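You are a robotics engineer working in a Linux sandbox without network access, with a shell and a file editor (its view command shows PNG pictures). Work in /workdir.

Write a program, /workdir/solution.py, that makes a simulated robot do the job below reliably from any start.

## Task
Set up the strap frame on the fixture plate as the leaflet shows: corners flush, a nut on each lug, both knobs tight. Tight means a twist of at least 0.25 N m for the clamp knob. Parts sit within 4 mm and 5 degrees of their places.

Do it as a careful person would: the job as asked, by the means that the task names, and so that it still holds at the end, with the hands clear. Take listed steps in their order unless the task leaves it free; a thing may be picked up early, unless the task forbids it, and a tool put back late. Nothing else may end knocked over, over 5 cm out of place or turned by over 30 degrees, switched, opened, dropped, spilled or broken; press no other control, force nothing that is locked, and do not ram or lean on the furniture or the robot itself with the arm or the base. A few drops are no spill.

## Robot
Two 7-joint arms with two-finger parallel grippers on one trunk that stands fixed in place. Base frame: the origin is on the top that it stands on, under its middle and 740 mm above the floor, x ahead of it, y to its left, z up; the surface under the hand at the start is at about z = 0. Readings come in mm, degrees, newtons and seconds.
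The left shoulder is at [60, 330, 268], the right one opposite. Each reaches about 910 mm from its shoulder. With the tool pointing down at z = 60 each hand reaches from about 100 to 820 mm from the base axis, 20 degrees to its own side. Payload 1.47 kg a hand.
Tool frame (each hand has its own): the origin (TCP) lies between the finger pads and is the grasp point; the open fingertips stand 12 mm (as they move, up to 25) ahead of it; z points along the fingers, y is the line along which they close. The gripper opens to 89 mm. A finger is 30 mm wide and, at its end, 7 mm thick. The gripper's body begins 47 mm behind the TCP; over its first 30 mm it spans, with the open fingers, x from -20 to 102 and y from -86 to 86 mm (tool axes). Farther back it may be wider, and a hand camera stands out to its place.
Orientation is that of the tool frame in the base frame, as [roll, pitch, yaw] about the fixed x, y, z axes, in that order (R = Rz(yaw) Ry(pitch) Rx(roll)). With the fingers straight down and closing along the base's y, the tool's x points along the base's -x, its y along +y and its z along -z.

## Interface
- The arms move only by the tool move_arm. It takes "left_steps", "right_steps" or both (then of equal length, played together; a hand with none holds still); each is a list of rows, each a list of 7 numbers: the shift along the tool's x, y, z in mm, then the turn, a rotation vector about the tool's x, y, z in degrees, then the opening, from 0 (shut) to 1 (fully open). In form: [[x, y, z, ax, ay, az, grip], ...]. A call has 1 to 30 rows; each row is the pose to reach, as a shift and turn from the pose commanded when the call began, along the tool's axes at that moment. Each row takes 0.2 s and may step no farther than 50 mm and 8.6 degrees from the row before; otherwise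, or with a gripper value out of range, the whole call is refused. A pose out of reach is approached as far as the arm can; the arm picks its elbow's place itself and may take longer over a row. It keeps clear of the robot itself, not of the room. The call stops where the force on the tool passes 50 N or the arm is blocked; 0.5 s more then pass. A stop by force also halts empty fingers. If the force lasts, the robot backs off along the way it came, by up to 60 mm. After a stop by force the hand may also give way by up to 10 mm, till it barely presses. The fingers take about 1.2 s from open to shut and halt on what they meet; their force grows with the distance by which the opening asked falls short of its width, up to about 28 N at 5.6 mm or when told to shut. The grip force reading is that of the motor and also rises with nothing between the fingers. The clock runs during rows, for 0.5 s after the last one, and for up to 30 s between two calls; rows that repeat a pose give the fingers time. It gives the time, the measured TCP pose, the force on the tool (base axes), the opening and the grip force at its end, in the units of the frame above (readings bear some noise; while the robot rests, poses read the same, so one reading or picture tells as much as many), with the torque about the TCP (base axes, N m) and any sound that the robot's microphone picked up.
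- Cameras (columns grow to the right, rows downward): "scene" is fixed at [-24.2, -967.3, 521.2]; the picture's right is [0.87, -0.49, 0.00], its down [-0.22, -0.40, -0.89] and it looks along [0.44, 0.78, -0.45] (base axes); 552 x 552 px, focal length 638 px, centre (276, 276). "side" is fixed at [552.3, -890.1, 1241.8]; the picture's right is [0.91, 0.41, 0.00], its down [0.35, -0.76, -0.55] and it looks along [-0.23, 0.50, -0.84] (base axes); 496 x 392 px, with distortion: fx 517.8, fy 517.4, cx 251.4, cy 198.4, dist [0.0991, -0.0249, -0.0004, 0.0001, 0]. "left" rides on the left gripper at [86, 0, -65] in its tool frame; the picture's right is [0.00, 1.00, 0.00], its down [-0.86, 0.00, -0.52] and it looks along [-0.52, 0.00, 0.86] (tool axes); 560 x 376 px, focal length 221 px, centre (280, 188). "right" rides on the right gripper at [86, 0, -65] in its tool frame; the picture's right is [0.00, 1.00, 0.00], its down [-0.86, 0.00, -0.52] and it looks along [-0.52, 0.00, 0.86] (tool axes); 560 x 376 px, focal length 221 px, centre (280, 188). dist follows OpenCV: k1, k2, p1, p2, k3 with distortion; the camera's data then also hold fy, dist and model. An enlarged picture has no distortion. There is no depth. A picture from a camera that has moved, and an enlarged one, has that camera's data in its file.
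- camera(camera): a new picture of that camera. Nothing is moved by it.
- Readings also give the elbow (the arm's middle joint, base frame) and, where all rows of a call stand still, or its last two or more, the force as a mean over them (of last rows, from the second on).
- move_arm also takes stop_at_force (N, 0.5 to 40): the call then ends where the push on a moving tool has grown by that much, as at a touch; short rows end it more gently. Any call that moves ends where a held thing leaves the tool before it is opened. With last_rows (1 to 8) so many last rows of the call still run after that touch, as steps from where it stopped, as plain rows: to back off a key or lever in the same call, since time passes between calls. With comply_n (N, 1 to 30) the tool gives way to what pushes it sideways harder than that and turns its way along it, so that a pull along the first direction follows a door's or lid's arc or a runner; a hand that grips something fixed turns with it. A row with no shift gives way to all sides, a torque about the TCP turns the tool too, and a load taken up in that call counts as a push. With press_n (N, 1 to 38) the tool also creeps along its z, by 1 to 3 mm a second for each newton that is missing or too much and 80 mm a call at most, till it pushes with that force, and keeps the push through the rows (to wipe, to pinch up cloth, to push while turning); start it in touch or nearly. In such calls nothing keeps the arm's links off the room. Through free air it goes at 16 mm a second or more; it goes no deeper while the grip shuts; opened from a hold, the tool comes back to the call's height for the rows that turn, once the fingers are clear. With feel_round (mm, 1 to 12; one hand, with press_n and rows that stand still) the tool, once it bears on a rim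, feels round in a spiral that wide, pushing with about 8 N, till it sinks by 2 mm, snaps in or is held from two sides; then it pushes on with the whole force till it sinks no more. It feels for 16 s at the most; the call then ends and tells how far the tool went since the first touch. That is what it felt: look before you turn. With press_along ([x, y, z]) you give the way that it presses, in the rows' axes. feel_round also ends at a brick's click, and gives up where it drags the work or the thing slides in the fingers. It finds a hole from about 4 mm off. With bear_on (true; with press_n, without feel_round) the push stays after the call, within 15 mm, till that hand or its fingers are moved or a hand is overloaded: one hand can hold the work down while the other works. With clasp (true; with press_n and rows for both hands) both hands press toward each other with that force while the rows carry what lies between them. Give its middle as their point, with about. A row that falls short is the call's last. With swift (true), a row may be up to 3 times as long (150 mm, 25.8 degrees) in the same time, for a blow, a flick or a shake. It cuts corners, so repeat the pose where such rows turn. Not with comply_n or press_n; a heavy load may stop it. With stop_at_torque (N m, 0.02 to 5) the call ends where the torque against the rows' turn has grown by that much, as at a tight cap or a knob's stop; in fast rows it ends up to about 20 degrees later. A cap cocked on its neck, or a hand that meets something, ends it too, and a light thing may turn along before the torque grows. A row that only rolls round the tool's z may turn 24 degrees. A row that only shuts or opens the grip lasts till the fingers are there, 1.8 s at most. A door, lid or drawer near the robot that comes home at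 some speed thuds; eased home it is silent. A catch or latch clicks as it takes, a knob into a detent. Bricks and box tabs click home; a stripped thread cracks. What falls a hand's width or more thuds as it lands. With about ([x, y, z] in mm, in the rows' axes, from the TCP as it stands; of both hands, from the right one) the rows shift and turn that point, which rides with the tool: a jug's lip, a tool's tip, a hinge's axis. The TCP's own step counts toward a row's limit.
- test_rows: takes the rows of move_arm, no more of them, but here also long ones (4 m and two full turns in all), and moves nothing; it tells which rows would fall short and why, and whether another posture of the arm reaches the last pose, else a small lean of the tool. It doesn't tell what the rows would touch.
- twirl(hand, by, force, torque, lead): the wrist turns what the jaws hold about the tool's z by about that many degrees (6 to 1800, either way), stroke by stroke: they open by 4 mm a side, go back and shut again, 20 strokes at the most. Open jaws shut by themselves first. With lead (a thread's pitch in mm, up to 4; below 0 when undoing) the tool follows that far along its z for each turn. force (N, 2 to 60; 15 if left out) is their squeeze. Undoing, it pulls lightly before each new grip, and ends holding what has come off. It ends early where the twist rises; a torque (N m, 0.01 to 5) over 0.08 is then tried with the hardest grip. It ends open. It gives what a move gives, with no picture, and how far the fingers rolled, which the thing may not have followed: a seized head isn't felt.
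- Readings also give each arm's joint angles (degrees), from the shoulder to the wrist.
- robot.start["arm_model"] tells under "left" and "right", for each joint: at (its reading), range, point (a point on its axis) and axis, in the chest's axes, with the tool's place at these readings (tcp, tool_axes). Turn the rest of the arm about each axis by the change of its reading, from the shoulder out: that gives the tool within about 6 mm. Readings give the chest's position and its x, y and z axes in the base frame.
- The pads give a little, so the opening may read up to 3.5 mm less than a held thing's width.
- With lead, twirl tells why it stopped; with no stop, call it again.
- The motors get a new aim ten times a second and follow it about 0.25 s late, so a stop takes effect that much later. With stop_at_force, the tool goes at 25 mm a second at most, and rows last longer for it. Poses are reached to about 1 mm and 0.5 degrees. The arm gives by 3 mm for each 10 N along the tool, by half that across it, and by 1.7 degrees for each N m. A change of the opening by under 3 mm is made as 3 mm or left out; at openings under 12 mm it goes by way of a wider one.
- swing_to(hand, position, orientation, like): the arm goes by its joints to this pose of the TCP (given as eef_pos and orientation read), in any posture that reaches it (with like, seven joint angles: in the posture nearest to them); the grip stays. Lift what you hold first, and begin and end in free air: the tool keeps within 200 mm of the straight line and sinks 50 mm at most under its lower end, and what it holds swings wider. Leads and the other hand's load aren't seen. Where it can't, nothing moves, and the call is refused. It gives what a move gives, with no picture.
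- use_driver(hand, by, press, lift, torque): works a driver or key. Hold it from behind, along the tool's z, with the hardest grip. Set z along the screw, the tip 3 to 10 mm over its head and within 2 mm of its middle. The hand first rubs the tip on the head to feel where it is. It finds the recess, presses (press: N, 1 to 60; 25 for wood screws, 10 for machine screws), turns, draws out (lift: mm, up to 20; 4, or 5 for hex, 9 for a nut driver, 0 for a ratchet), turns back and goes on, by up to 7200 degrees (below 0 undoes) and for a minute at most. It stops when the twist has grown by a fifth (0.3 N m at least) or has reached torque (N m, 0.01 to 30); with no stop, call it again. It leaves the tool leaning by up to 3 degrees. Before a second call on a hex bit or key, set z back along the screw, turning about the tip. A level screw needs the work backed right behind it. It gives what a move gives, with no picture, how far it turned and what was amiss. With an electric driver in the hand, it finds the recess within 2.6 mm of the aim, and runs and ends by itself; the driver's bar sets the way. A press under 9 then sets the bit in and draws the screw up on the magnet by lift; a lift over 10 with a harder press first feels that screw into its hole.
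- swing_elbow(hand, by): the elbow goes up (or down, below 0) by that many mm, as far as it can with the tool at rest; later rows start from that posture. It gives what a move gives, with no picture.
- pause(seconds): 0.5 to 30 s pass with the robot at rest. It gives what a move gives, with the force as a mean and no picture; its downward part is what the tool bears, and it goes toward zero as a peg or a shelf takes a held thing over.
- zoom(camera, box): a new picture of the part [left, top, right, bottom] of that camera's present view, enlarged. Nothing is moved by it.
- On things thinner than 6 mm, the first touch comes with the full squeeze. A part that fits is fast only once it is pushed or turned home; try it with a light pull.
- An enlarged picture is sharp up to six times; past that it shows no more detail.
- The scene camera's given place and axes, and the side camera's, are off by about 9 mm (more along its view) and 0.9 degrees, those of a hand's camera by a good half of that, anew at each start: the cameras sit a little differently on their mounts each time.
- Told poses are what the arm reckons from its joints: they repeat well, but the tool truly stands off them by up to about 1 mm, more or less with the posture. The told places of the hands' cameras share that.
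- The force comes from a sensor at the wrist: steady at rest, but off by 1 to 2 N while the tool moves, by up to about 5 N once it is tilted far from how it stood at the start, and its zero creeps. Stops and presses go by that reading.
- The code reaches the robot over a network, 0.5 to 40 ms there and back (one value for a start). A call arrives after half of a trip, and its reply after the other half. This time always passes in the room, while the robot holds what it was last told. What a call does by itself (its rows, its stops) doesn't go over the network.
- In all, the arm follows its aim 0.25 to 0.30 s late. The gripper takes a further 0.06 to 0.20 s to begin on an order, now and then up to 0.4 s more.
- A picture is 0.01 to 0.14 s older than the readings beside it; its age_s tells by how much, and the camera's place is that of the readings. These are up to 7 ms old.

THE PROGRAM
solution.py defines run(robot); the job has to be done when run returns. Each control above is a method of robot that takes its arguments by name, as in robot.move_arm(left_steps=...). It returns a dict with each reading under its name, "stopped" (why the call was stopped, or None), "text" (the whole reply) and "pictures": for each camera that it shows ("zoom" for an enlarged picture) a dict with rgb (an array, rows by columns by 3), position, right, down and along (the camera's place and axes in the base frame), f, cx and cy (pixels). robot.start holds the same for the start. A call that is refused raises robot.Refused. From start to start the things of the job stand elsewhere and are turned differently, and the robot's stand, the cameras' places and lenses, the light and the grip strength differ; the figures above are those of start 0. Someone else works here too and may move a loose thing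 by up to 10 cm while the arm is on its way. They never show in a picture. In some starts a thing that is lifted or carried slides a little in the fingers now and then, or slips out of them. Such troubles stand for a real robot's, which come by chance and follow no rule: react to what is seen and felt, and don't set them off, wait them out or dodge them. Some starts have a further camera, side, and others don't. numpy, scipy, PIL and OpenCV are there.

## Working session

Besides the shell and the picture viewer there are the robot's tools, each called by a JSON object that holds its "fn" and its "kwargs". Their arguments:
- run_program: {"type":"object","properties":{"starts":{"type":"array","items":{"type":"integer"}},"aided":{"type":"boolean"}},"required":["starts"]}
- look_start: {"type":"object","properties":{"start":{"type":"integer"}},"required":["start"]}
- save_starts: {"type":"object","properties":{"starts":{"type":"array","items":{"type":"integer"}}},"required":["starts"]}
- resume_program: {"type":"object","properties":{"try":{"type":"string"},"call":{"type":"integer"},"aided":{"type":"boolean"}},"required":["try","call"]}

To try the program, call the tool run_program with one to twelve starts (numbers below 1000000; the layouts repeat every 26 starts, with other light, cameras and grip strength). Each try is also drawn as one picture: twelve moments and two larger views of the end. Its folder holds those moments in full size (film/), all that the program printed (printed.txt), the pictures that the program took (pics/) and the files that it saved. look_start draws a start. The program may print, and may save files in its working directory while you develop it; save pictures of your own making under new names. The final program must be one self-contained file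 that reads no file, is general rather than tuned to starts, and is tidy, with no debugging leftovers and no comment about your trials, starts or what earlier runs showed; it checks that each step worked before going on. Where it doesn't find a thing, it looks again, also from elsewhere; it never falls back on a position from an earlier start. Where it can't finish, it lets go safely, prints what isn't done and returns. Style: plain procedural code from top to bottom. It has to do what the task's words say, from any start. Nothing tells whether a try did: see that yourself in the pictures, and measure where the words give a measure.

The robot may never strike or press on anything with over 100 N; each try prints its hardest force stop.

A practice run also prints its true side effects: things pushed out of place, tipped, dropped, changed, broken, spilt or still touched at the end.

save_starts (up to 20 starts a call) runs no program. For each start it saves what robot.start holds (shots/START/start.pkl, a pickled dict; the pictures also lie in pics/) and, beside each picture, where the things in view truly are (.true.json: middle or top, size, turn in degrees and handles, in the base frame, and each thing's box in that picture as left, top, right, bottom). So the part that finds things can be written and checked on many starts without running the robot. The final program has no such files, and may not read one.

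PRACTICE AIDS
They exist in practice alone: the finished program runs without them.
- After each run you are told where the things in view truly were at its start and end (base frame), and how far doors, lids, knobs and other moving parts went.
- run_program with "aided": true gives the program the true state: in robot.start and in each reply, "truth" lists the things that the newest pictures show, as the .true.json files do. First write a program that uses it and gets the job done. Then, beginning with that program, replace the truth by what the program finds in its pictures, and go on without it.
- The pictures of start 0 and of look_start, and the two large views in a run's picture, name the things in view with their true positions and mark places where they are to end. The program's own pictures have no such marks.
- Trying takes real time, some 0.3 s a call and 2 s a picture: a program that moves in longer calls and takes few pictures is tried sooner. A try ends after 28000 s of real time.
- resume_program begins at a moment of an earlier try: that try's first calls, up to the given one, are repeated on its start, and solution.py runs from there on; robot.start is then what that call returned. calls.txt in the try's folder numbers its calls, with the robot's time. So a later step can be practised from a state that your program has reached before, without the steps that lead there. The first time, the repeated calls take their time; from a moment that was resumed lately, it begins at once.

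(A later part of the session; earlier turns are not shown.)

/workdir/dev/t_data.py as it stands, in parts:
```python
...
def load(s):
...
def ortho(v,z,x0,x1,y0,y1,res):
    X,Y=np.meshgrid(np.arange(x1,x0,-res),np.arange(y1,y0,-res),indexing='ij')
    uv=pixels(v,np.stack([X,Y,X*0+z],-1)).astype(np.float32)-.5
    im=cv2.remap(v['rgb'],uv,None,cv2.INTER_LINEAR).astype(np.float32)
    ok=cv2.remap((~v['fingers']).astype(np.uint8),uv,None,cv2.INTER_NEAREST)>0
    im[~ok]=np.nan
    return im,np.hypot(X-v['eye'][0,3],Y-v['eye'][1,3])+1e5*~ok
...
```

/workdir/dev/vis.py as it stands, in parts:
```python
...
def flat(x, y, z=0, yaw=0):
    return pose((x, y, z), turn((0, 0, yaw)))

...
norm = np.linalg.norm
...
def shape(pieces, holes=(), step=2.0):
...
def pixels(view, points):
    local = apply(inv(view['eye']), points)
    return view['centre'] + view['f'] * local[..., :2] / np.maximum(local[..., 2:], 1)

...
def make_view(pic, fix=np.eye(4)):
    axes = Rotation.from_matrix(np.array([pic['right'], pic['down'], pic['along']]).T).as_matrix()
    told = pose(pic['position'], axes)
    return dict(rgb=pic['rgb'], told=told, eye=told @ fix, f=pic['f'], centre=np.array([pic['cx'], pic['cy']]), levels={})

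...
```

View /workdir/m1.png

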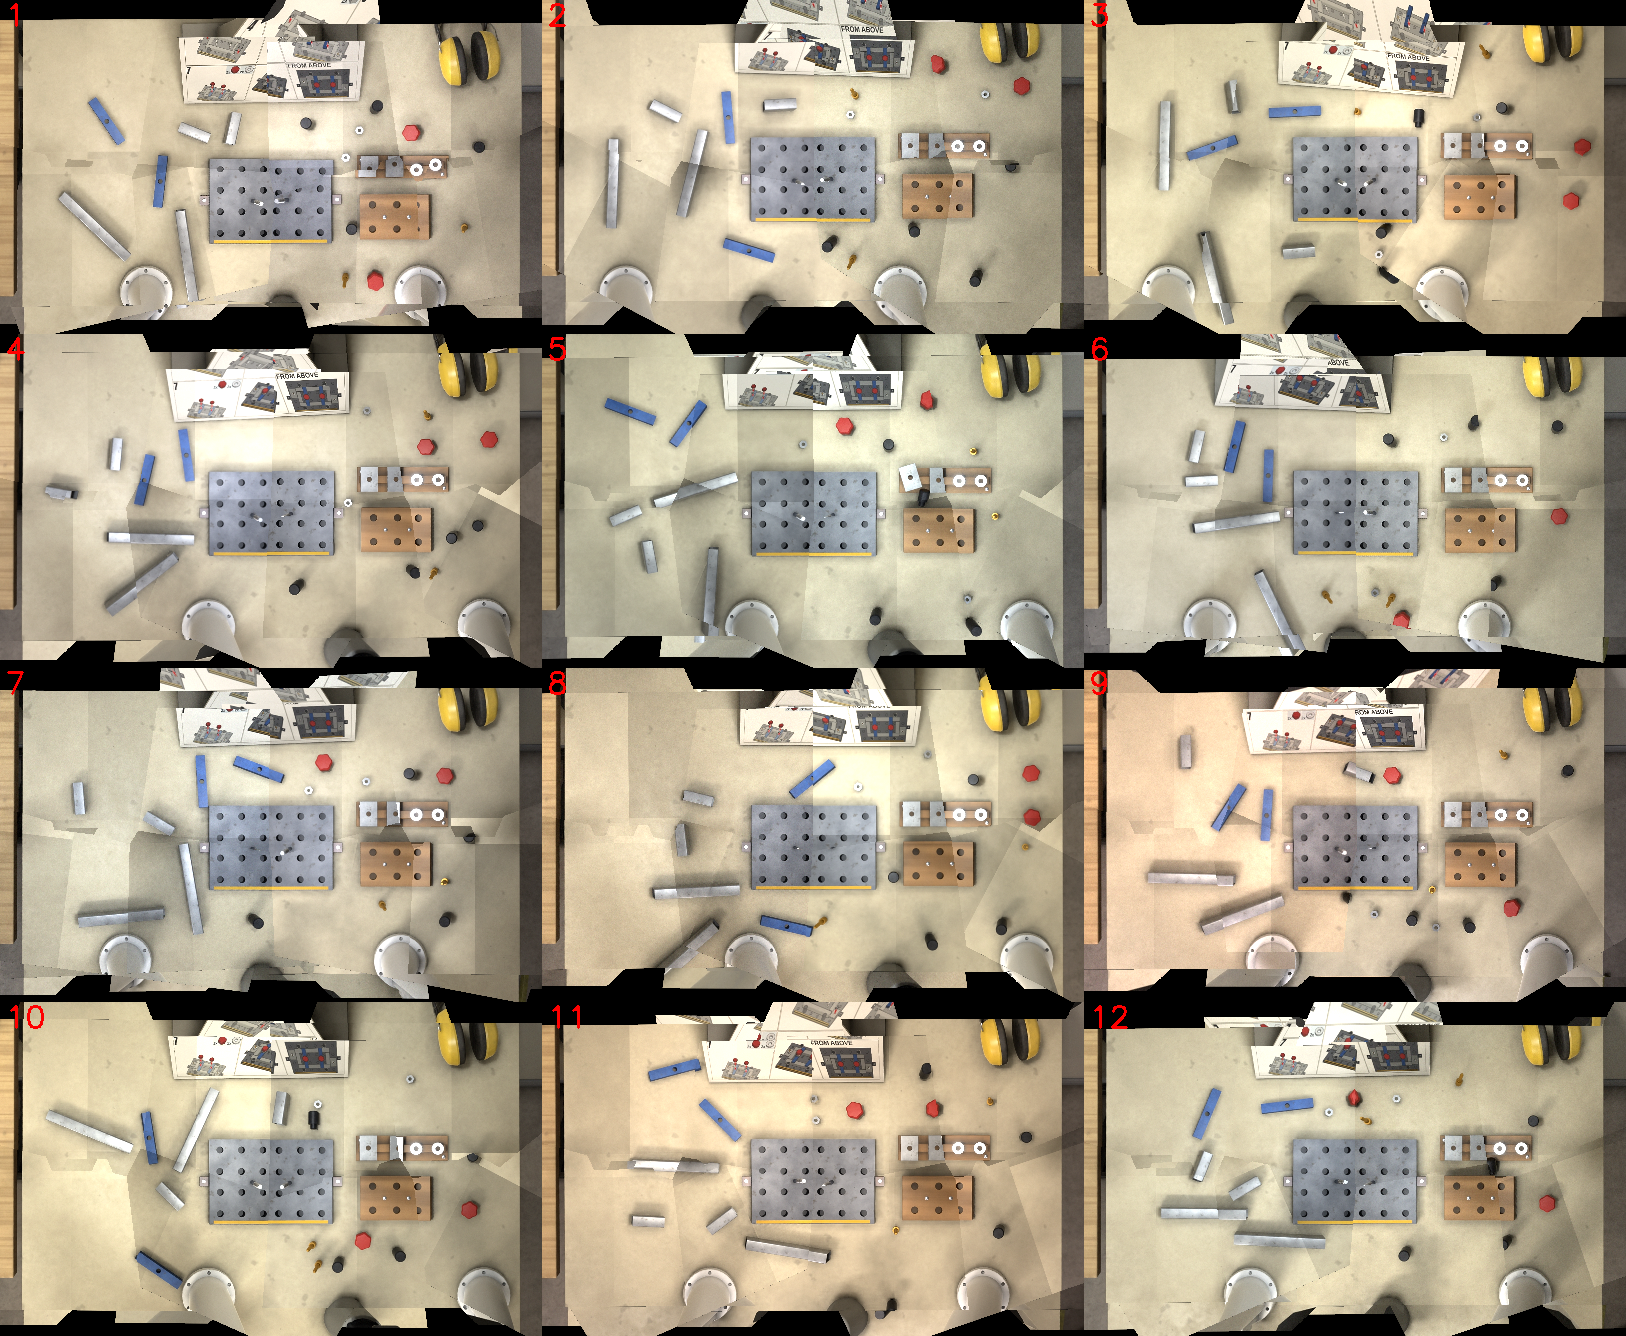

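```bash
cd /workdir
python3 - <<'E'
import sys; sys.path.insert(0,'dev')
from t_data import *
from PIL import Image
def grid(im,x0,x1,y0,y1,res,step=20):
    im=np.clip(np.nan_to_num(im)*1.3,0,255).astype(np.uint8).copy()
    for x in range(int(np.ceil(x0/step))*step,int(x1),step):
        r=int((x1-x)/res); cv2.line(im,(0,r),(12,r),(255,0,0)); cv2.putText(im,str(x),(12,r+3),0,.33,(255,0,0))
        for y in range(int(np.ceil(y0/step))*step,int(y1),step): cv2.circle(im,(int((y1-y)/res),r),1,(255,0,255),-1)
    for y in range(int(np.ceil(y0/step))*step,int(y1),step):
        c=int((y1-y)/res); cv2.putText(im,str(y),(c-14,10),0,.33,(255,0,0))
    return im
def rel(v,c):
    v=dict(v); v['eye']=flat(-c[0],-c[1])@v['eye']; return v
L,FIX,info,V=load(9); c=info['right'][0][6:9]
b=(-130,130,-450,-130,.4)
a=grid(ortho(rel(V[7],c),15,*b)[0],*b)
ims=[]
for s,p in((5,(369,-80,15)),(12,(367,-250,14)),(10,(476,75,12))):
    L,FIX,info,V=load(s)
    for v in (V[4],V[5],V[7]):
        u,w=pixels(v,np.array(p,float)).astype(int)
        ims.append(np.clip(cv2.resize(v['rgb'][w-45:w+45,u-55:u+55],(264,216),interpolation=cv2.INTER_CUBIC)*1.4,0,255).astype(np.uint8))
B=np.vstack([np.hstack(ims[i:i+3]) for i in(0,3,6)])
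Image.fromarray(np.hstack([a[:648],B])).save('m1.png')
E
```

```text
(no output)
```

View /workdir/m1.png

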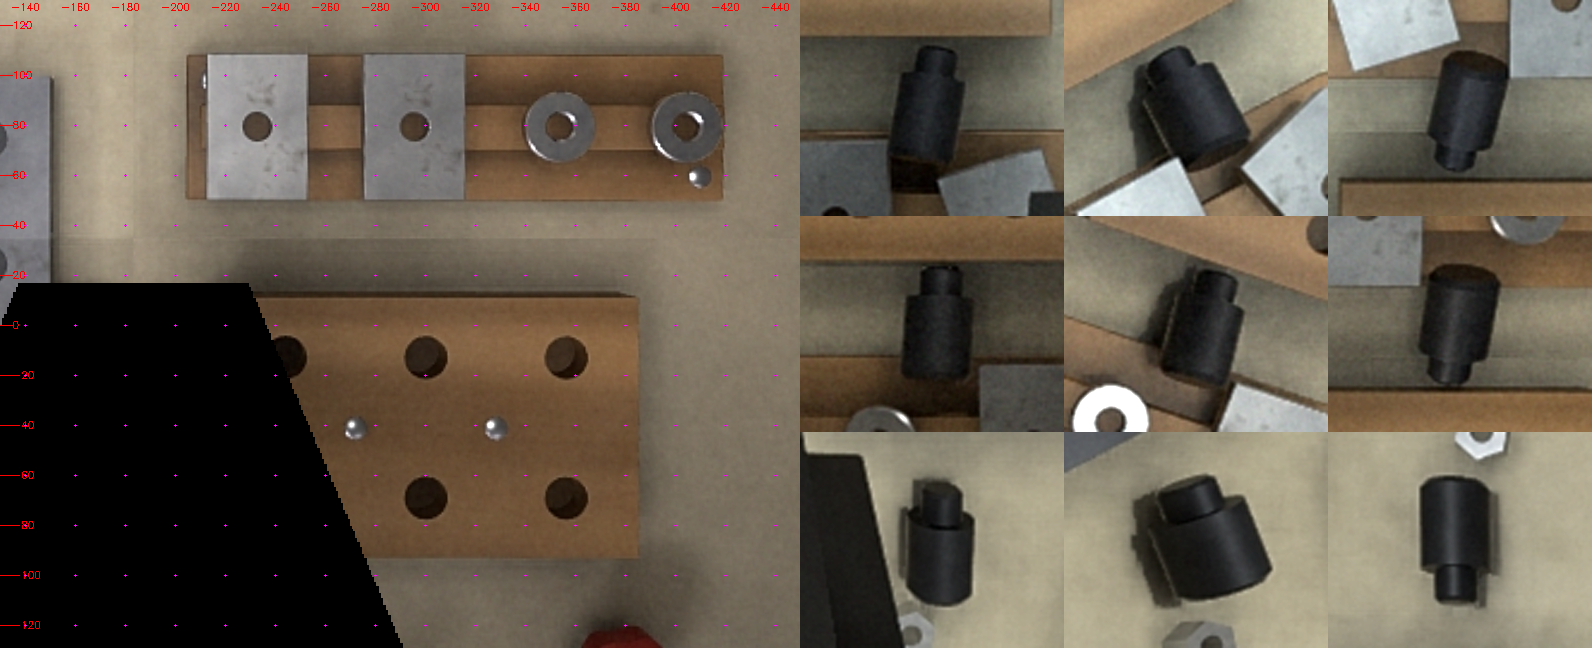

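```bash
cd /workdir
python3 - <<'E'
import sys; sys.path.insert(0,'dev')
from t_data import *
from PIL import Image
import glob
im=np.array(Image.open(sorted(glob.glob('runs/005_start1/pics/*zoom.png'))[0]).rotate(180))
src=np.float32([(1281-1120,508-376),(1442-1120,506-376),(1430-1120,656-376),(1275-1120,657-376)])
k=2.6
dst=np.float32([(-75,-75),(75,-75),(75,75),(-75,75)])*k+np.float32([170*k,115*k])
a=cv2.warpPerspective(im,cv2.getPerspectiveTransform(src,dst),(int(340*k),int(230*k)),flags=cv2.INTER_CUBIC)
a=np.clip(a*1.5,0,255).astype(np.uint8)
g=a.mean(2)
def dark(p): 
    from scipy.signal import find_peaks
    return find_peaks(-p,prominence=12)[0]
print('x lines at y=0',(dark(g[:,int(165*k):int(175*k)].mean(1))+.5)/k-115)
print('x lines at y=91',(dark(g[:,int(73*k):int(83*k)].mean(1))+.5)/k-115)
print('y lines at x=49',(dark(g[int(62*k):int(70*k)].mean(0))+.5)/k-170)
print('y lines at x=8',(dark(g[int(104*k):int(108*k)].mean(0))+.5)/k-170)
print('y lines at x=-8',(dark(g[int(122*k):int(126*k)].mean(0))+.5)/k-170)
L,FIX,info,V=load(9)
v=V[3]; b=cv2.resize(v['rgb'],None,fx=.78,fy=.78,interpolation=cv2.INTER_AREA); b=np.pad(b,((0,a.shape[0]-b.shape[0]),(0,0),(0,0)))
Image.fromarray(np.hstack([a,b])).save('m1.png')
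# easel corners by triangulation from the start-0 leaflet pictures
import json
def vw(f):
    j=json.load(open(f+'.json')); j['rgb']=None; return make_view(j,FIX0)
FIX0=load(0)[1]['left']
def ray(v,uv):
    d=v['eye'][:3,:3]@np.r_[(np.array(uv)-v['centre'])/v['f'],1]; return v['eye'][:3,3],d/norm(d)
def tri(*rs):
    A=sum(np.eye(3)-np.outer(d,d) for o,d in rs); return np.linalg.solve(A,sum((np.eye(3)-np.outer(d,d))@o for o,d in rs))
v2=vw('runs/002_start0/pics/002_left'); v4=vw('runs/004_start0/pics/003_left')
for uv in((560-69,376-267),(560-443,376-285)):
    o,d=ray(v4,uv); print('foot',o+d*(3-o[2])/d[2])
z3=vw('runs/003_start0/pics/012_zoom'); 
print('top left',tri(ray(z3,(560-90,376-240)),ray(v2,(560-161,376-46))))
o,d=ray(v2,(560-480,376-52)); print(o,d)
E
```

```text
x lines at y=0 [-99.42 -61.73 -40.19 -36.73  37.5   54.42  62.5   91.35  95.19  99.42 107.88 110.96]
x lines at y=91 [-99.81 -61.73 -40.19 -36.35  33.65  37.12  62.5   91.73  94.42  98.27 100.19 108.27 111.35]
y lines at x=49 [-150.19 -145.96 -104.42  -63.65  -60.96  -39.04   39.04   60.58   63.27  103.27  148.27]
y lines at x=8 [-149.42 -145.96 -142.5  -105.19  -79.42  -67.5   -35.96  -32.5    32.5    64.04   67.12   78.65   98.27  103.27  149.04  169.04]
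y lines at x=-8 [-152.5  -149.04 -104.42  -79.81  -68.27  -64.81  -35.19  -32.12   31.73   35.19   64.42   67.5    78.65  103.65  117.88  144.04  148.65  169.04]
foot [585.36  97.15   3.  ]
foot [ 567.93 -330.75    3.  ]
top left [715.88  75.94 270.92]
[386.77 -80.23 337.14] [ 0.78 -0.6  -0.16]
```

View /workdir/m1.png

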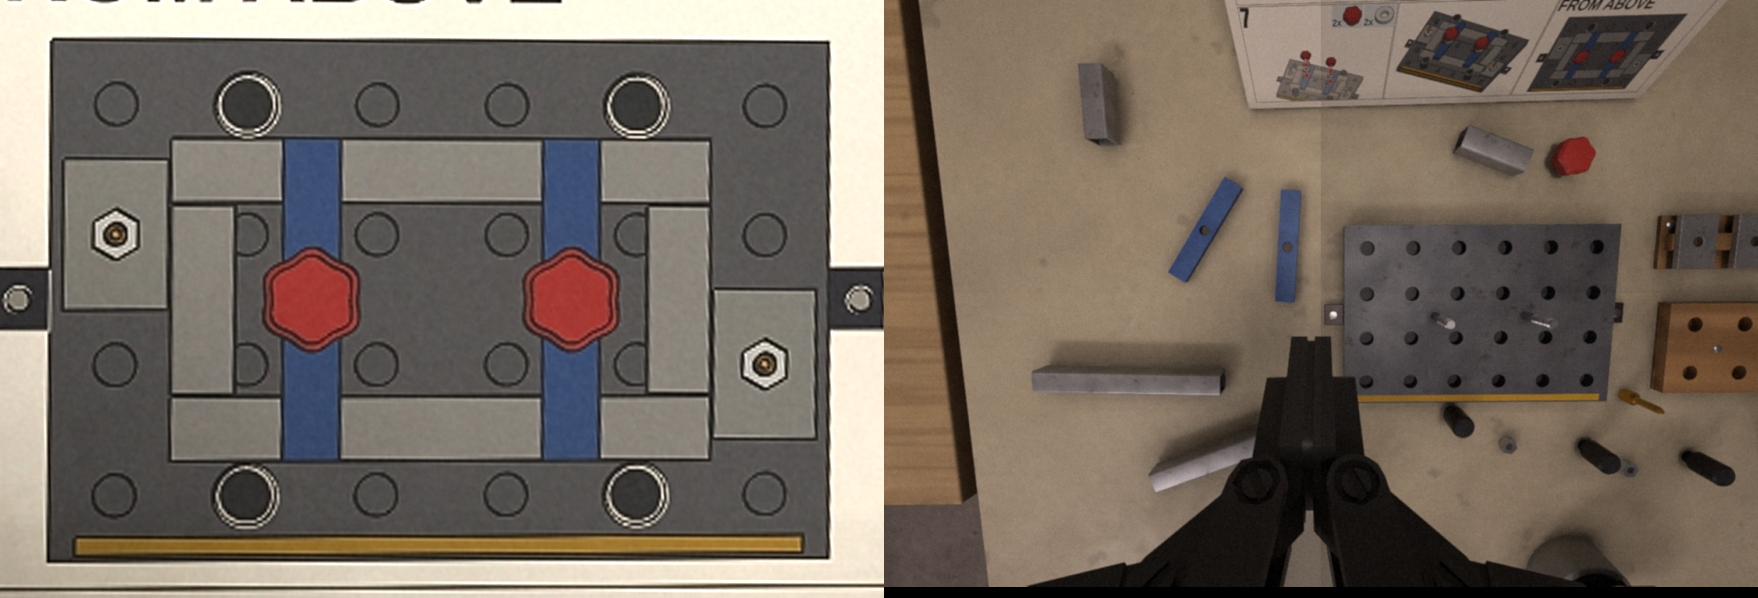

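```bash
cd /workdir
cat > dev/p1_shapes.py <<'E'
"""Sets up the strap frame on the fixture plate, in the order of the leaflet.

Lengths are in mm and angles in degrees. A pose is a 4 x 4 matrix. A thing is a dict with its
kind and its pose; a kind's own origin lies under its middle, with z up as it is fitted.
"""
from types import SimpleNamespace

import cv2
import numpy as np
from numpy.linalg import inv, norm
from scipy.optimize import least_squares
from scipy.spatial import ConvexHull
from scipy.spatial.transform import Rotation

job = SimpleNamespace()


class Trouble(Exception):
    """A step did not work."""


# ---------------------------------------------------------------- poses

def turn(rotvec):
    return Rotation.from_rotvec(rotvec, degrees=True).as_matrix()


def rotvec_of(axes):
    return Rotation.from_matrix(axes).as_rotvec(degrees=True)


def pose(place=(0, 0, 0), axes=np.eye(3)):
    T = np.eye(4)
    T[:3, :3], T[:3, 3] = axes, place
    return T


def flat(x, y, z=0, yaw=0):
    return pose((x, y, z), turn((0, 0, yaw)))


def raised(T, height):
    return flat(0, 0, height) @ T


def apply(T, points):
    return np.asarray(points) @ T[:3, :3].T + T[:3, 3]


def heading(direction):
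    return np.degrees(np.arctan2(direction[1], direction[0]))


def lean(T):
    """The angle between a pose's z and the vertical."""
    return np.degrees(np.arccos(np.clip(T[2, 2], -1, 1)))


def hand_axes(yaw, tilt):
    """Fingers down, the camera on the side opposite to yaw and lifted by tilt."""
    return turn((0, 0, yaw)) @ turn((0, tilt, 0)) @ np.diag((-1.0, 1.0, -1.0))


# ---------------------------------------------------------------- shapes

def box(xs, ys, zs):
    return np.array([(x, y, z) for x in xs for y in ys for z in zs], float)


def lathe(*profile, sides=40, at=(0, 0)):
    angles = np.arange(sides) * 2 * np.pi / sides
    return np.array([(at[0] + r * np.cos(a), at[1] + r * np.sin(a), z) for r, z in profile for a in angles])


def square_tube(length):
    arc = np.radians((0, 30, 60, 90))
    return np.array([(x, side * (10 + 2.5 * np.cos(a)), 12.5 + up * (10 + 2.5 * np.sin(a)))
                     for x in (-length / 2, length / 2) for side in (-1, 1) for up in (-1, 1) for a in arc])


def star_grip():
    angles = np.radians([lobe + off for lobe in range(0, 360, 60) for off in (-12, -6, 0, 6, 12)])
    radii = 18.75 + 1.25 * np.cos(6 * angles)
    return np.array([((r - inset) * np.cos(a), (r - inset) * np.sin(a), z)
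                     for inset, z in ((0, 10), (0, 21.5), (2.3, 24)) for a, r in zip(angles, radii)])


def planes_of(piece):
    return np.unique(ConvexHull(piece).equations.round(5), axis=0)


def skin_of(piece, step):
    """Points spread over the surface of a convex piece."""
    points = []
    for a, b, c in piece[ConvexHull(piece).simplices]:
        n = int(max(norm(b - a), norm(c - a), norm(c - b)) / step) + 1
        u, v = np.nonzero(np.add.outer(np.arange(n + 1), np.arange(n + 1)) <= n)
        points.append(a + np.outer(u, b - a) / n + np.outer(v, c - a) / n)
    points = np.vstack(points)
    return points[np.unique(np.rint(points / step * 1.5), axis=0, return_index=True)[1]]


def shape(pieces, holes=(), step=1.5, skin=3.0):
    """A model made of convex pieces, with its edges sampled; holes are (x, y, z, radius, facing)."""
    edges = []
    for piece in pieces:
        hull = ConvexHull(piece)
        for face, neighbours in enumerate(hull.neighbors):
            for corner, other in enumerate(neighbours):
                n1, n2 = hull.equations[face, :3], hull.equations[other, :3]
                if other > face and n1 @ n2 < 0.9999:
                    a, b = piece[np.delete(hull.simplices[face], corner)]
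                    n = max(1, round(norm(b - a) / step))
                    edges += [(a + (b - a) * (k + 0.5) / n, (b - a) / n, n1, n2) for k in range(n)]
    for x, y, z, radius, facing in holes:
        n = max(16, round(2 * np.pi * radius / step))
        for a in np.arange(n) * 2 * np.pi / n:
            out, round_about = np.array((np.cos(a), np.sin(a), 0)), np.array((-np.sin(a), np.cos(a), 0))
            edges.append(((x, y, z) + radius * out, round_about * 2 * np.pi * radius / n,
                          (0, 0, facing), (0, 0, facing)))
    point, along, n1, n2 = np.array(edges, float).transpose(1, 0, 2)
    corners, bend = np.vstack(pieces), (n1 * n2).sum(1)
    middle = (corners.min(0) + corners.max(0)) / 2
    return dict(pieces=pieces, hulls=[planes_of(piece) for piece in pieces], corners=corners, middle=middle,
                radius=norm(corners - middle, axis=1).max(), height=corners[:, 2].max(),
                skin=np.vstack([skin_of(piece, skin) for piece in pieces]), point=point, along=along, n1=n1, n2=n2,
                crease=np.where(bend > 0.99999, 1.0, np.where(bend < 0.6, 0.5, 0.0)))


def drilled(piece, radius, step=1.5):
    return shape([piece], [(0, 0, piece[:, 2].max(), radius, 1), (0, 0, 0, radius, -1)], step)


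PLATE_TOP, STUD_TOP, PIN_TOP = 18, 50, 34
HOLES = [(x, y) for x in (-75, -25, 25, 75) for y in (-125, -75, -25, 25, 75, 125)]
STUDS = [(0, 50), (0, -50)]
PINS = [(25, 125), (-25, -125)]

SHAPES = {
    'plate': shape([box((-100, 100), (-150, 150), (-PLATE_TOP, 0))], [(x, y, 0, 8, 1) for x, y in HOLES], 3, 4),
    'plate fittings': shape([lathe((4.9, 0), (4.9, 48.5), (3.4, STUD_TOP), sides=16, at=at) for at in STUDS]
                            + [box((-12, 12), (side * 150, side * 174), (-PLATE_TOP, -8)) for side in (-1, 1)]),
    'rack': shape([box((-52, 52), (-85, 85), (0, 15))],
                  [(x, y, 15, 8.4, 1) for x in (-28, 28) for y in (-56, 0, 56)], 3),
    'rail': shape([box((-29, 29), (-109, 109), (0, 4)), box((-9, 9), (-104, 104), (4, 15))], step=3),
    'leaflet': shape([np.vstack([box((0, 4), (-214, 214), (2,)), box((139, 143), (-214, 214), (271,))])], (), 8, 12),
    'column': shape([lathe((64, 0), (64, 12), sides=24), lathe((50, 12), (50, 190), sides=24),
                     lathe((62, 190), (62, 330), sides=24), box((-100, -40), (-35, 35), (0, 70))], (), 20, 8),
    'stand': shape([lathe((52, 0), (52, 135), sides=24), lathe((30, 135), (30, 400), sides=12)], (), 20, 8),
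    'stop pin': shape([lathe((6.5, 0), (7.7, 1.2), (7.7, 12)), lathe((11.5, 12), (12.5, 13), (12.5, 40), (10.5, 42))]),
    'locating pin': shape([lathe((7, 0), (7.8, 0.8), (7.8, 14)), lathe((5.3, 14), (4, 15.5)),
                           lathe((4, 14), (4, 40), (2, 48))], step=1),
    'long tube': shape([square_tube(208)], step=2),
    'short tube': shape([square_tube(72)]),
    'lug': drilled(box((-29, 29), (-20, 20), (0, 6)), 5.7),
    'nut': drilled(lathe((9.82, 0), (9.82, 9), sides=6), 4.2, 1),
    'bar': drilled(box((-62, 62), (-11, 11), (0, 10)), 5.6, 2),
    'washer': drilled(lathe((14, 0), (14, 4.6)), 5.3, 1),
    'knob': shape([star_grip(), lathe((9, 0), (9, 10))]),
}

# How each kind looks, and the least turn about its z after which it looks the same (0: any).
LOOKS = {
    'rack': ('wood', 180), 'rail': ('wood', 180), 'long tube': ('steel', 180), 'short tube': ('steel', 180),
    'lug': ('steel', 180), 'washer': ('steel', 0), 'nut': ('steel', 60), 'bar': ('blue', 180),
    'knob': ('red', 60), 'stop pin': ('black', 0), 'locating pin': ('brass', 0),
}

# The leaflet's steps: the kind and its place on the plate.
PLAN = ([('stop pin', flat(x, y, -12)) for x in (75, -75) for y in (75, -75)]
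        + [('locating pin', flat(x, y, -14)) for x, y in PINS]
        + [('long tube', flat(x, 0, 0, 90)) for x in (49.5, -49.5)]
        + [('short tube', flat(0, y)) for y in (91.5, -91.5)]
        + [('lug', flat(x, y)) for x, y in PINS]
        + [('nut', flat(x, y, 6)) for x, y in PINS]
        + [('bar', flat(x, y, 25)) for x, y in STUDS]
        + [('washer', flat(x, y, 35)) for x, y in STUDS]
        + [('knob', flat(x, y, 40)) for x, y in STUDS])


def finger_reach(width):
    """How far the fingertips stand ahead of the TCP; they swing on an arc."""
    return np.sqrt(52.6 ** 2 - ((width - 20) / 2) ** 2) - 27.3


def finger_boxes(inner, outer):
    """Both fingers as (low, high) corners in the tool's frame, for all openings from inner to outer."""
    tip, back = finger_reach(np.clip(20, inner, outer)), min(finger_reach(inner), finger_reach(outer))
    sections = ((15, 7, back - 19, tip), (15, 13.5, back - 42, back - 19), (13, 24, back - 54, back - 42),
                (13, 43, -75, back - 54))
    return [np.sort([(-half, side * inner / 2, low), (half, side * (outer / 2 + thick), high)], axis=0)
            for half, thick, low, high in sections for side in (-1, 1)]


BODY_BOXES = [np.array(corners, float) for corners in (
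    ((-25, -50, -75), (25, 50, -47)), ((-54, -50, -150), (40, 50, -72)), ((20, -24, -115), (103, 24, -47)),
    ((-46, -46, -290), (46, 46, -150)))]
CAMERA = pose((86, 0, -65), turn((0, -31.1, 0)) @ turn((0, 0, 90)))
E
cat > dev/p2_vision.py <<'E'


# ---------------------------------------------------------------- fitting shapes to pictures

def make_view(picture, hand, tool_pose, width):
    """A picture with its camera's pose, as told and as calibrated, and the fingers that are in the way."""
    axes = Rotation.from_matrix(np.array([picture['right'], picture['down'], picture['along']]).T).as_matrix()
    told = pose(picture['position'], axes)
    fingers = [apply(tool_pose, box(*(corners + ((-1,), (1,))).T)) for corners in finger_boxes(width, width)]
    return dict(rgb=picture['rgb'], told=told, eye=told @ job.camera_fix[hand], hand=hand, f=picture['f'],
                centre=np.array((picture['cx'], picture['cy'])), size=np.array(picture['rgb'].shape[1::-1]),
                fingers=fingers, finger_hulls=[planes_of(piece) for piece in fingers], cache={})


def pixels(view, points):
    local = apply(inv(view['eye']), points)
    return view['centre'] + view['f'] * local[..., :2] / np.maximum(local[..., 2:], 1)


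def hidden(points, eye, hulls):
    """Which points lie behind or inside one of the convex hulls, seen from the eye."""
    out = np.zeros(len(points), bool)
    for planes in hulls:
        rate = (eye - points) @ planes[:, :3].T + 1e-9
        crossing = -(points @ planes[:, :3].T + planes[:, 3] + 0.15) / rate
        enter = np.where(rate < 0, crossing, -np.inf).max(1)
        leave = np.where(rate > 0, crossing, np.inf).min(1)
        out |= (enter < leave) & (leave > 0) & (enter < 1)
    return out


def in_sight(view, points, others):
    """Which points the view shows, past the fingers and the other things."""
    uv, eye = pixels(view, points), view['eye'][:3, 3]
    seen = ((uv > 4) & (uv < view['size'] - 4)).all(1) & ~hidden(points, eye, view['finger_hulls'])
    rays = (points - eye) / norm(points - eye, axis=1)[:, None]
    for other in others:
        model, back = SHAPES[other['kind']], inv(other['pose'])
        near = seen & (norm(np.cross(rays, middle_of(other) - eye), axis=1) < model['radius'])
        if near.any():
            seen[near] = ~hidden(apply(back, points[near]), apply(back, eye), model['hulls'])
    return seen


def middle_of(thing):
    return apply(thing['pose'], SHAPES[thing['kind']]['middle'])


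def outline(view, model, T, others):
    """The edge points that the view should show: places, pixels, normals in the picture and weights."""
    eye = apply(inv(T), view['eye'][:3, 3])
    front1, front2 = (((eye - model['point']) * model[side]).sum(1) > 0 for side in ('n1', 'n2'))
    weight = np.where(front1 != front2, 1.0, model['crease'] * front1)
    keep = np.flatnonzero(weight)
    keep = keep[::len(keep) // 600 + 1]
    keep = keep[~hidden(model['point'][keep], eye, model['hulls'])]
    keep = keep[in_sight(view, apply(T, model['point'][keep]), others)]
    points = apply(T, model['point'][keep])
    uv = pixels(view, points)
    tangent = (pixels(view, points + 0.01 * model['along'][keep] @ T[:3, :3].T) - uv) * 100
    length = norm(tangent, axis=1) + 1e-6
    return points, uv, tangent[:, ::-1] * (-1, 1) / length[:, None], weight[keep] * length


def edge_strength(view, uv, normal, step, reach):
    """The contrast across each edge point, at so many steps to either side of it."""
    level = int(np.clip(np.log2(step) + 0.5, 0, 3))
    if level not in view['cache']:
        view['cache'][level] = cv2.GaussianBlur(view['rgb'].astype(np.float32), (0, 0), 0.7 * 2 ** level)
    line = uv[:, None] - 0.5 + normal[:, None] * np.arange(-reach - 1, reach + 2)[:, None] * step
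    slide = normal[:, None, ::-1] * (1.2 * step, -1.2 * step)
    colour = sum(cv2.remap(view['cache'][level], (line + k * slide).astype(np.float32), None, cv2.INTER_LINEAR,
                           borderMode=cv2.BORDER_REPLICATE) for k in (-1, 0, 1)) / 3
    slope = colour[:, 2:] - colour[:, :-2]
    return np.sqrt(slope.mean(2) ** 2 + 3 * slope.var(2)) / (colour.mean((1, 2))[:, None] + 25)


def edge_readings(views, model, T, basis, others, scale, reach):
    """For all edge points: how they shift with the pose, the contrast round them and their weight."""
    shifts, strengths, weights = [np.zeros((0, 6))], [np.zeros((0, 2 * reach + 1))], [np.zeros(0)]
    for view in views:
        points, uv, normal, weight = outline(view, model, T, others)
        if len(points) >= 8:
            arm = points - apply(T, model['middle'])
            motion = basis[:3].T[:, None] + np.cross(np.radians(basis[3:].T)[:, None], arm)
            shift = ((pixels(view, points + 0.001 * motion) - uv) * normal).sum(2).T * 1000
            step = max(1.0, np.percentile(norm(shift, axis=1), 90) * scale / 7)
            shifts.append(shift / step)
            strengths.append(edge_strength(view, uv, normal, step, reach))
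            weights.append(weight / max(2 * step, weight.mean()))
    return np.vstack(shifts), np.vstack(strengths), np.concatenate(weights)


TRIALS = np.vstack([np.zeros(6), np.random.default_rng(0).uniform(-1, 1, (1200, 6))])


def fit(views, kind, T, spread, others=(), axes=np.eye(3), rounds=4):
    """Moves a pose, by about its spread along and round the axes, till the shape's edges lie on the
    pictures' edges. Gives the pose and the share of the outline that was found."""
    model, spread = SHAPES[kind], np.array(spread, float)
    basis, free = np.kron(np.eye(2), axes) * spread, spread > 0
    moved, share = np.zeros(6), 0.0
    for scale in [0.5 ** k for k in range(rounds)] + [0, 0, 0]:
        reach = 10 if scale else 4
        shift, strength, weight = edge_readings(views, model, T, basis, others, scale, reach)
        rows = np.arange(len(shift))
        if not len(rows):
            return T, 0.0
        if scale:
            response = strength / (strength + 0.12) * weight[:, None] / weight.sum()
            response[:, [0, -1]] = np.median(response, axis=1)[:, None]
            trials = TRIALS * scale * free
            at = np.clip(np.rint(trials @ shift.T).astype(int) + reach, 0, 2 * reach)
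            change = trials[(response[rows, at].sum(1) - 0.01 * ((trials + moved) ** 2).sum(1)).argmax()]
        else:
            inner = strength[:, 1:-1]
            peaks = inner * (inner >= strength[:, :-2]) * (inner >= strength[:, 2:])
            best = (peaks * np.exp(-np.arange(1 - reach, reach) ** 2 / 8)).argmax(1)
            before, top, after = (strength[rows, best + k] for k in range(3))
            offset = best + 1 - reach + np.clip((after - before) / (2 * (2 * top - before - after) + 1e-6), -0.5, 0.5)
            trust = weight * peaks[rows, best] ** 2 / (top ** 2 + 0.06 ** 2)
            change = np.zeros(6)
            for _ in range(5):
                w = trust / (1 + (offset - shift @ change) ** 2) ** 2
                change = np.linalg.solve(shift.T @ (shift * w[:, None]) + 4 * np.eye(6),
                                         shift.T @ (w * offset) - 4 * moved)
            share = (trust / (1 + ((offset - shift @ change) / 1.5) ** 4)).sum() / weight.sum()
        moved += change
        twist, middle = basis @ change, apply(T, model['middle'])
        T = pose(middle + twist[:3], turn(twist[3:])) @ pose(-middle) @ T
    return T, share


# ---------------------------------------------------------------- finding things by colour

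def ramp(value, low, high):
    return np.clip((value - low) / (high - low), 0, 1)


def tints(view):
    """Per pixel: log brightness, log of red over green and log of blue over green."""
    red, green, blue = np.log(cv2.GaussianBlur(view['rgb'].astype(np.float32), (0, 0), 1.0) + 6).transpose(2, 0, 1)
    return np.dstack([(red + green + blue) / 3, red - green, blue - green])


def finger_mask(view):
    mask = np.zeros(view['rgb'].shape[:2], np.uint8)
    for piece in view['fingers']:
        cv2.fillConvexPoly(mask, cv2.convexHull(pixels(view, piece).astype(np.int32)), 1)
    return cv2.dilate(mask, np.ones((9, 9), np.uint8)) > 0


def learn_table_tint(view):
    """The bench top's tint in this hand's camera: the commonest one among the brighter pixels."""
    values = tints(view)[~finger_mask(view)][::7]
    values = values[values[:, 0] > np.percentile(values[:, 0], 50)]
    tint = np.median(values, axis=0)
    for _ in range(5):
        tint = np.median(values[norm(values[:, 1:] - tint[1:], axis=1) < 0.08], axis=0)
    job.table_tint[view['hand']] = tint


def colour_map(view, colour):
    """Per pixel, from 0 to 1, how well it matches a colour; NaN where the fingers are."""
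    if 'table' not in view['cache']:
        light, red, blue = (tints(view) - job.table_tint[view['hand']]).transpose(2, 0, 1)
        cool = blue - red
        table = ramp(np.abs(cool), 0.2, 0.1) * ramp(light, -1.2, -0.9)
        maps = dict(table=table,
                    red=ramp(red, 0.4, 0.6),
                    blue=ramp(cool, 0.55, 0.8),
                    wood=ramp(red, 0.08, 0.18) * ramp(red, 0.6, 0.45) * ramp(blue, -0.1, -0.2),
                    brass=ramp(blue + 0.8 * red, -0.2, -0.4) * ramp(red, 0.02, 0.1),
                    black=ramp(light, -0.8, -1.15) * ramp(np.hypot(red, blue), 0.55, 0.4),
                    steel=ramp(cool, 0.08, 0.18) * ramp(cool, 0.7, 0.5) * ramp(light, -1.4, -1.1))
        fingers = finger_mask(view)
        view['cache'].update({name: np.where(fingers, np.nan, m).astype(np.float32) for name, m in maps.items()})
    return view['cache'][colour]


def colour_at(view, colour, points):
    uv = np.atleast_2d(pixels(view, points) - 0.5).astype(np.float32)
    return cv2.remap(colour_map(view, colour), uv.reshape(len(uv), -1, 2), None, cv2.INTER_NEAREST,
                     borderValue=np.nan).reshape(points.shape[:-1])
E
cat > dev/t_off.py <<'E'
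import sys,pickle,time,os,json,glob
exec(open('/workdir/dev/p1_shapes.py').read()+open('/workdir/dev/p2_vision.py').read())
from PIL import Image
np.set_printoptions(suppress=True,linewidth=170,precision=2)
def tool_of(l):
    h=l['hand'];return pose(l['state'][h+'_eef_pos'],Rotation.from_euler('xyz',l['state'][h+'_orientation'],degrees=True).as_matrix())
def vw(l,pic=None): return make_view(pic or l['pic'],l['hand'],tool_of(l),0)
def load(s):
    L=pickle.load(open('/workdir/runs/%s/log.pkl'%('009_start0' if s==0 else f'010_start{s}'),'rb'))
    job.camera_fix=dict(left=np.eye(4),right=np.eye(4)); job.table_tint={}
    c=L[0]['plate']; marks=box((-75,75),(-125,125),(0,)); job.plate={}; job.info={}
    for h in('left','right'):
        seen=[];sh=[]
        for l in L:
            if l['hand']==h and l['tag']=='cal':
                v=vw(l)
                T,a=fit([v],'plate',flat(c[0]+4,c[1]-4,18),(20,20,18,0,0,1.5))
                T,a=fit([v],'plate',T,(3,3,3,1.2,1.2,1.2),rounds=2); seen.append((v['told'],T)); sh.append(a)
        def res(v):
            fix=pose(v[:3],turn(v[3:6])); P=flat(*v[6:])
            return np.concatenate([(apply(t@fix@inv(t)@T,marks)-apply(P,marks)).ravel() for t,T in seen]+[[(v[8]-18)*.5]])
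        r=least_squares(res,[0,0,0,0,0,0,*c,0]); job.camera_fix[h]=pose(r.x[:3],turn(r.x[3:6])); job.plate[h]=flat(*r.x[6:])
        job.info[h]=(r.x[6:]-[*c,0],np.array(sh),np.sqrt((r.fun**2).mean()).round(2))
    V=[]
    for i,l in enumerate(L):
        if l['tag']=='survey':
            t=[L[i+k]['pic'] for k in(1,2,3,4)]; w=l['pic']['rgb']
            g=[np.clip(t[k]['rgb']*(w[k//2*188:k//2*188+188,k%2*280:k%2*280+280].mean()/t[k]['rgb'].mean()),0,255).astype(np.uint8) for k in range(4)]
            pic=dict(t[0]); pic['rgb']=np.vstack([np.hstack(g[:2]),np.hstack(g[2:])])
            v=vw(l,pic); V.append(v)
            if l['hand'] not in job.table_tint: learn_table_tint(v)
    return L,V
if __name__=='__main__':
    ims=[]
    for s in range(13):
        L,V=load(s); print(s,*job.info.values(),*job.table_tint.values())
        if s in(1,4,5,6,9,10):
            for v in (V[3],V[4],V[6]):
                o=sum(np.nan_to_num(colour_map(v,k))[...,None]*np.array(c) for k,c in dict(table=(70,70,40),red=(255,0,0),blue=(0,0,255),wood=(150,70,0),brass=(100,185,0),black=(200,0,200),steel=(0,200,200)).items())
                ims.append(cv2.resize(np.clip(o,0,255).astype(np.uint8),(560,376),interpolation=cv2.INTER_AREA)[:270])
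    Image.fromarray(np.vstack([np.hstack(ims[i:i+3]) for i in range(0,18,3)])).save('/workdir/m1.png')
E
time python3 dev/t_off.py
```

```text
0 (array([ 0.08, -0.36,  1.01,  0.03]), array([0.93, 0.94, 0.91, 0.94]), np.float64(0.18)) (array([ 0.12,  1.35, -0.23, -0.06]), array([0.95, 0.94, 0.94, 0.95]), np.float64(0.18)) [ 5.02  0.06 -0.14] [ 4.76  0.05 -0.14]
1 (array([-0.71, -0.27,  0.14,  0.17]), array([0.93, 0.93, 0.92, 0.94]), np.float64(0.1)) (array([-1.03,  2.36,  1.42,  0.3 ]), array([0.87, 0.92, 0.88, 0.93]), np.float64(0.33)) [ 4.96  0.07 -0.17] [ 4.97  0.06 -0.13]
2 (array([-0.26,  0.26,  0.2 ,  0.03]), array([0.88, 0.89, 0.9 , 0.92]), np.float64(0.17)) (array([ 0.56,  0.89,  0.47, -0.01]), array([0.93, 0.93, 0.92, 0.94]), np.float64(0.18)) [ 4.88  0.07 -0.15] [ 4.96  0.04 -0.15]
3 (array([ 0.37, -0.05,  0.2 ,  0.19]), array([0.91, 0.91, 0.9 , 0.93]), np.float64(0.15)) (array([-1.15,  0.56, -0.05,  0.05]), array([0.92, 0.93, 0.93, 0.95]), np.float64(0.22)) [ 4.8   0.05 -0.19] [ 5.06  0.09 -0.19]
4 (array([-0.14,  0.62,  0.44, -0.28]), array([0.83, 0.87, 0.89, 0.87]), np.float64(0.23)) (array([ 0.79, -0.77, -0.95,  0.16]), array([0.91, 0.93, 0.94, 0.94]), np.float64(0.24)) [ 5.01  0.05 -0.13] [ 4.98  0.06 -0.15]
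5 (array([-0.13, -0.44,  0.31, -0.01]), array([0.9 , 0.87, 0.91, 0.94]), np.float64(0.13)) (array([-1.08, -1.25, -0.17,  0.1 ]), array([0.88, 0.92, 0.87, 0.9 ]), np.float64(0.19)) [ 4.76  0.03 -0.15] [ 5.1   0.01 -0.14]
6 (array([ 1.43, -0.56, -0.45,  0.37]), array([0.9 , 0.9 , 0.9 , 0.93]), np.float64(0.18)) (array([-0.8 , -1.57, -0.42, -0.02]), array([0.93, 0.94, 0.92, 0.95]), np.float64(0.13)) [ 5.03  0.03 -0.13] [ 5.17  0.04 -0.16]
7 (array([-0.98,  0.12,  0.06, -0.09]), array([0.9 , 0.89, 0.91, 0.94]), np.float64(0.11)) (array([-0.19,  1.31, -0.31,  1.23]), array([0.89, 0.89, 0.85, 0.82]), np.float64(0.44)) [ 4.76  0.03 -0.12] [ 5.03  0.05 -0.13]
8 (array([ 0.23, -0.51,  0.34, -0.12]), array([0.94, 0.91, 0.9 , 0.93]), np.float64(0.1)) (array([-0.15, -1.42,  0.15,  0.08]), array([0.85, 0.9 , 0.84, 0.92]), np.float64(0.23)) [ 4.87  0.08 -0.17] [ 4.84  0.06 -0.18]
9 (array([-0.48, -0.05, -0.06, -0.43]), array([0.83, 0.88, 0.89, 0.86]), np.float64(0.37)) (array([-1.15, -0.35, -0.47, -0.01]), array([0.91, 0.93, 0.9 , 0.92]), np.float64(0.17)) [ 4.86  0.14 -0.18] [ 4.78  0.08 -0.15]
10 (array([-0.15,  0.01,  0.1 , -0.1 ]), array([0.91, 0.91, 0.92, 0.95]), np.float64(0.15)) (array([-1.04,  1.24, -0.55,  0.16]), array([0.87, 0.91, 0.89, 0.93]), np.float64(0.19)) [ 4.96  0.07 -0.2 ] [ 4.87  0.06 -0.17]
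11 (array([ 0.49,  1.  , -0.5 ,  0.45]), array([0.9 , 0.89, 0.91, 0.9 ]), np.float64(0.18)) (array([-0.53,  1.73, -0.2 , -0.07]), array([0.87, 0.91, 0.86, 0.81]), np.float64(0.2)) [ 4.81  0.1  -0.19] [ 4.93  0.11 -0.2 ]
12 (array([-0.19, -0.02,  0.11, -0.85]), array([0.89, 0.91, 0.91, 0.88]), np.float64(0.38)) (array([-0.18,  1.51, -0.11,  0.84]), array([0.93, 0.91, 0.85, 0.9 ]), np.float64(0.37)) [ 4.85  0.05 -0.16] [ 4.79  0.06 -0.18]
real	0m7.416s
user	0m11.965s
sys	0m0.368s
```

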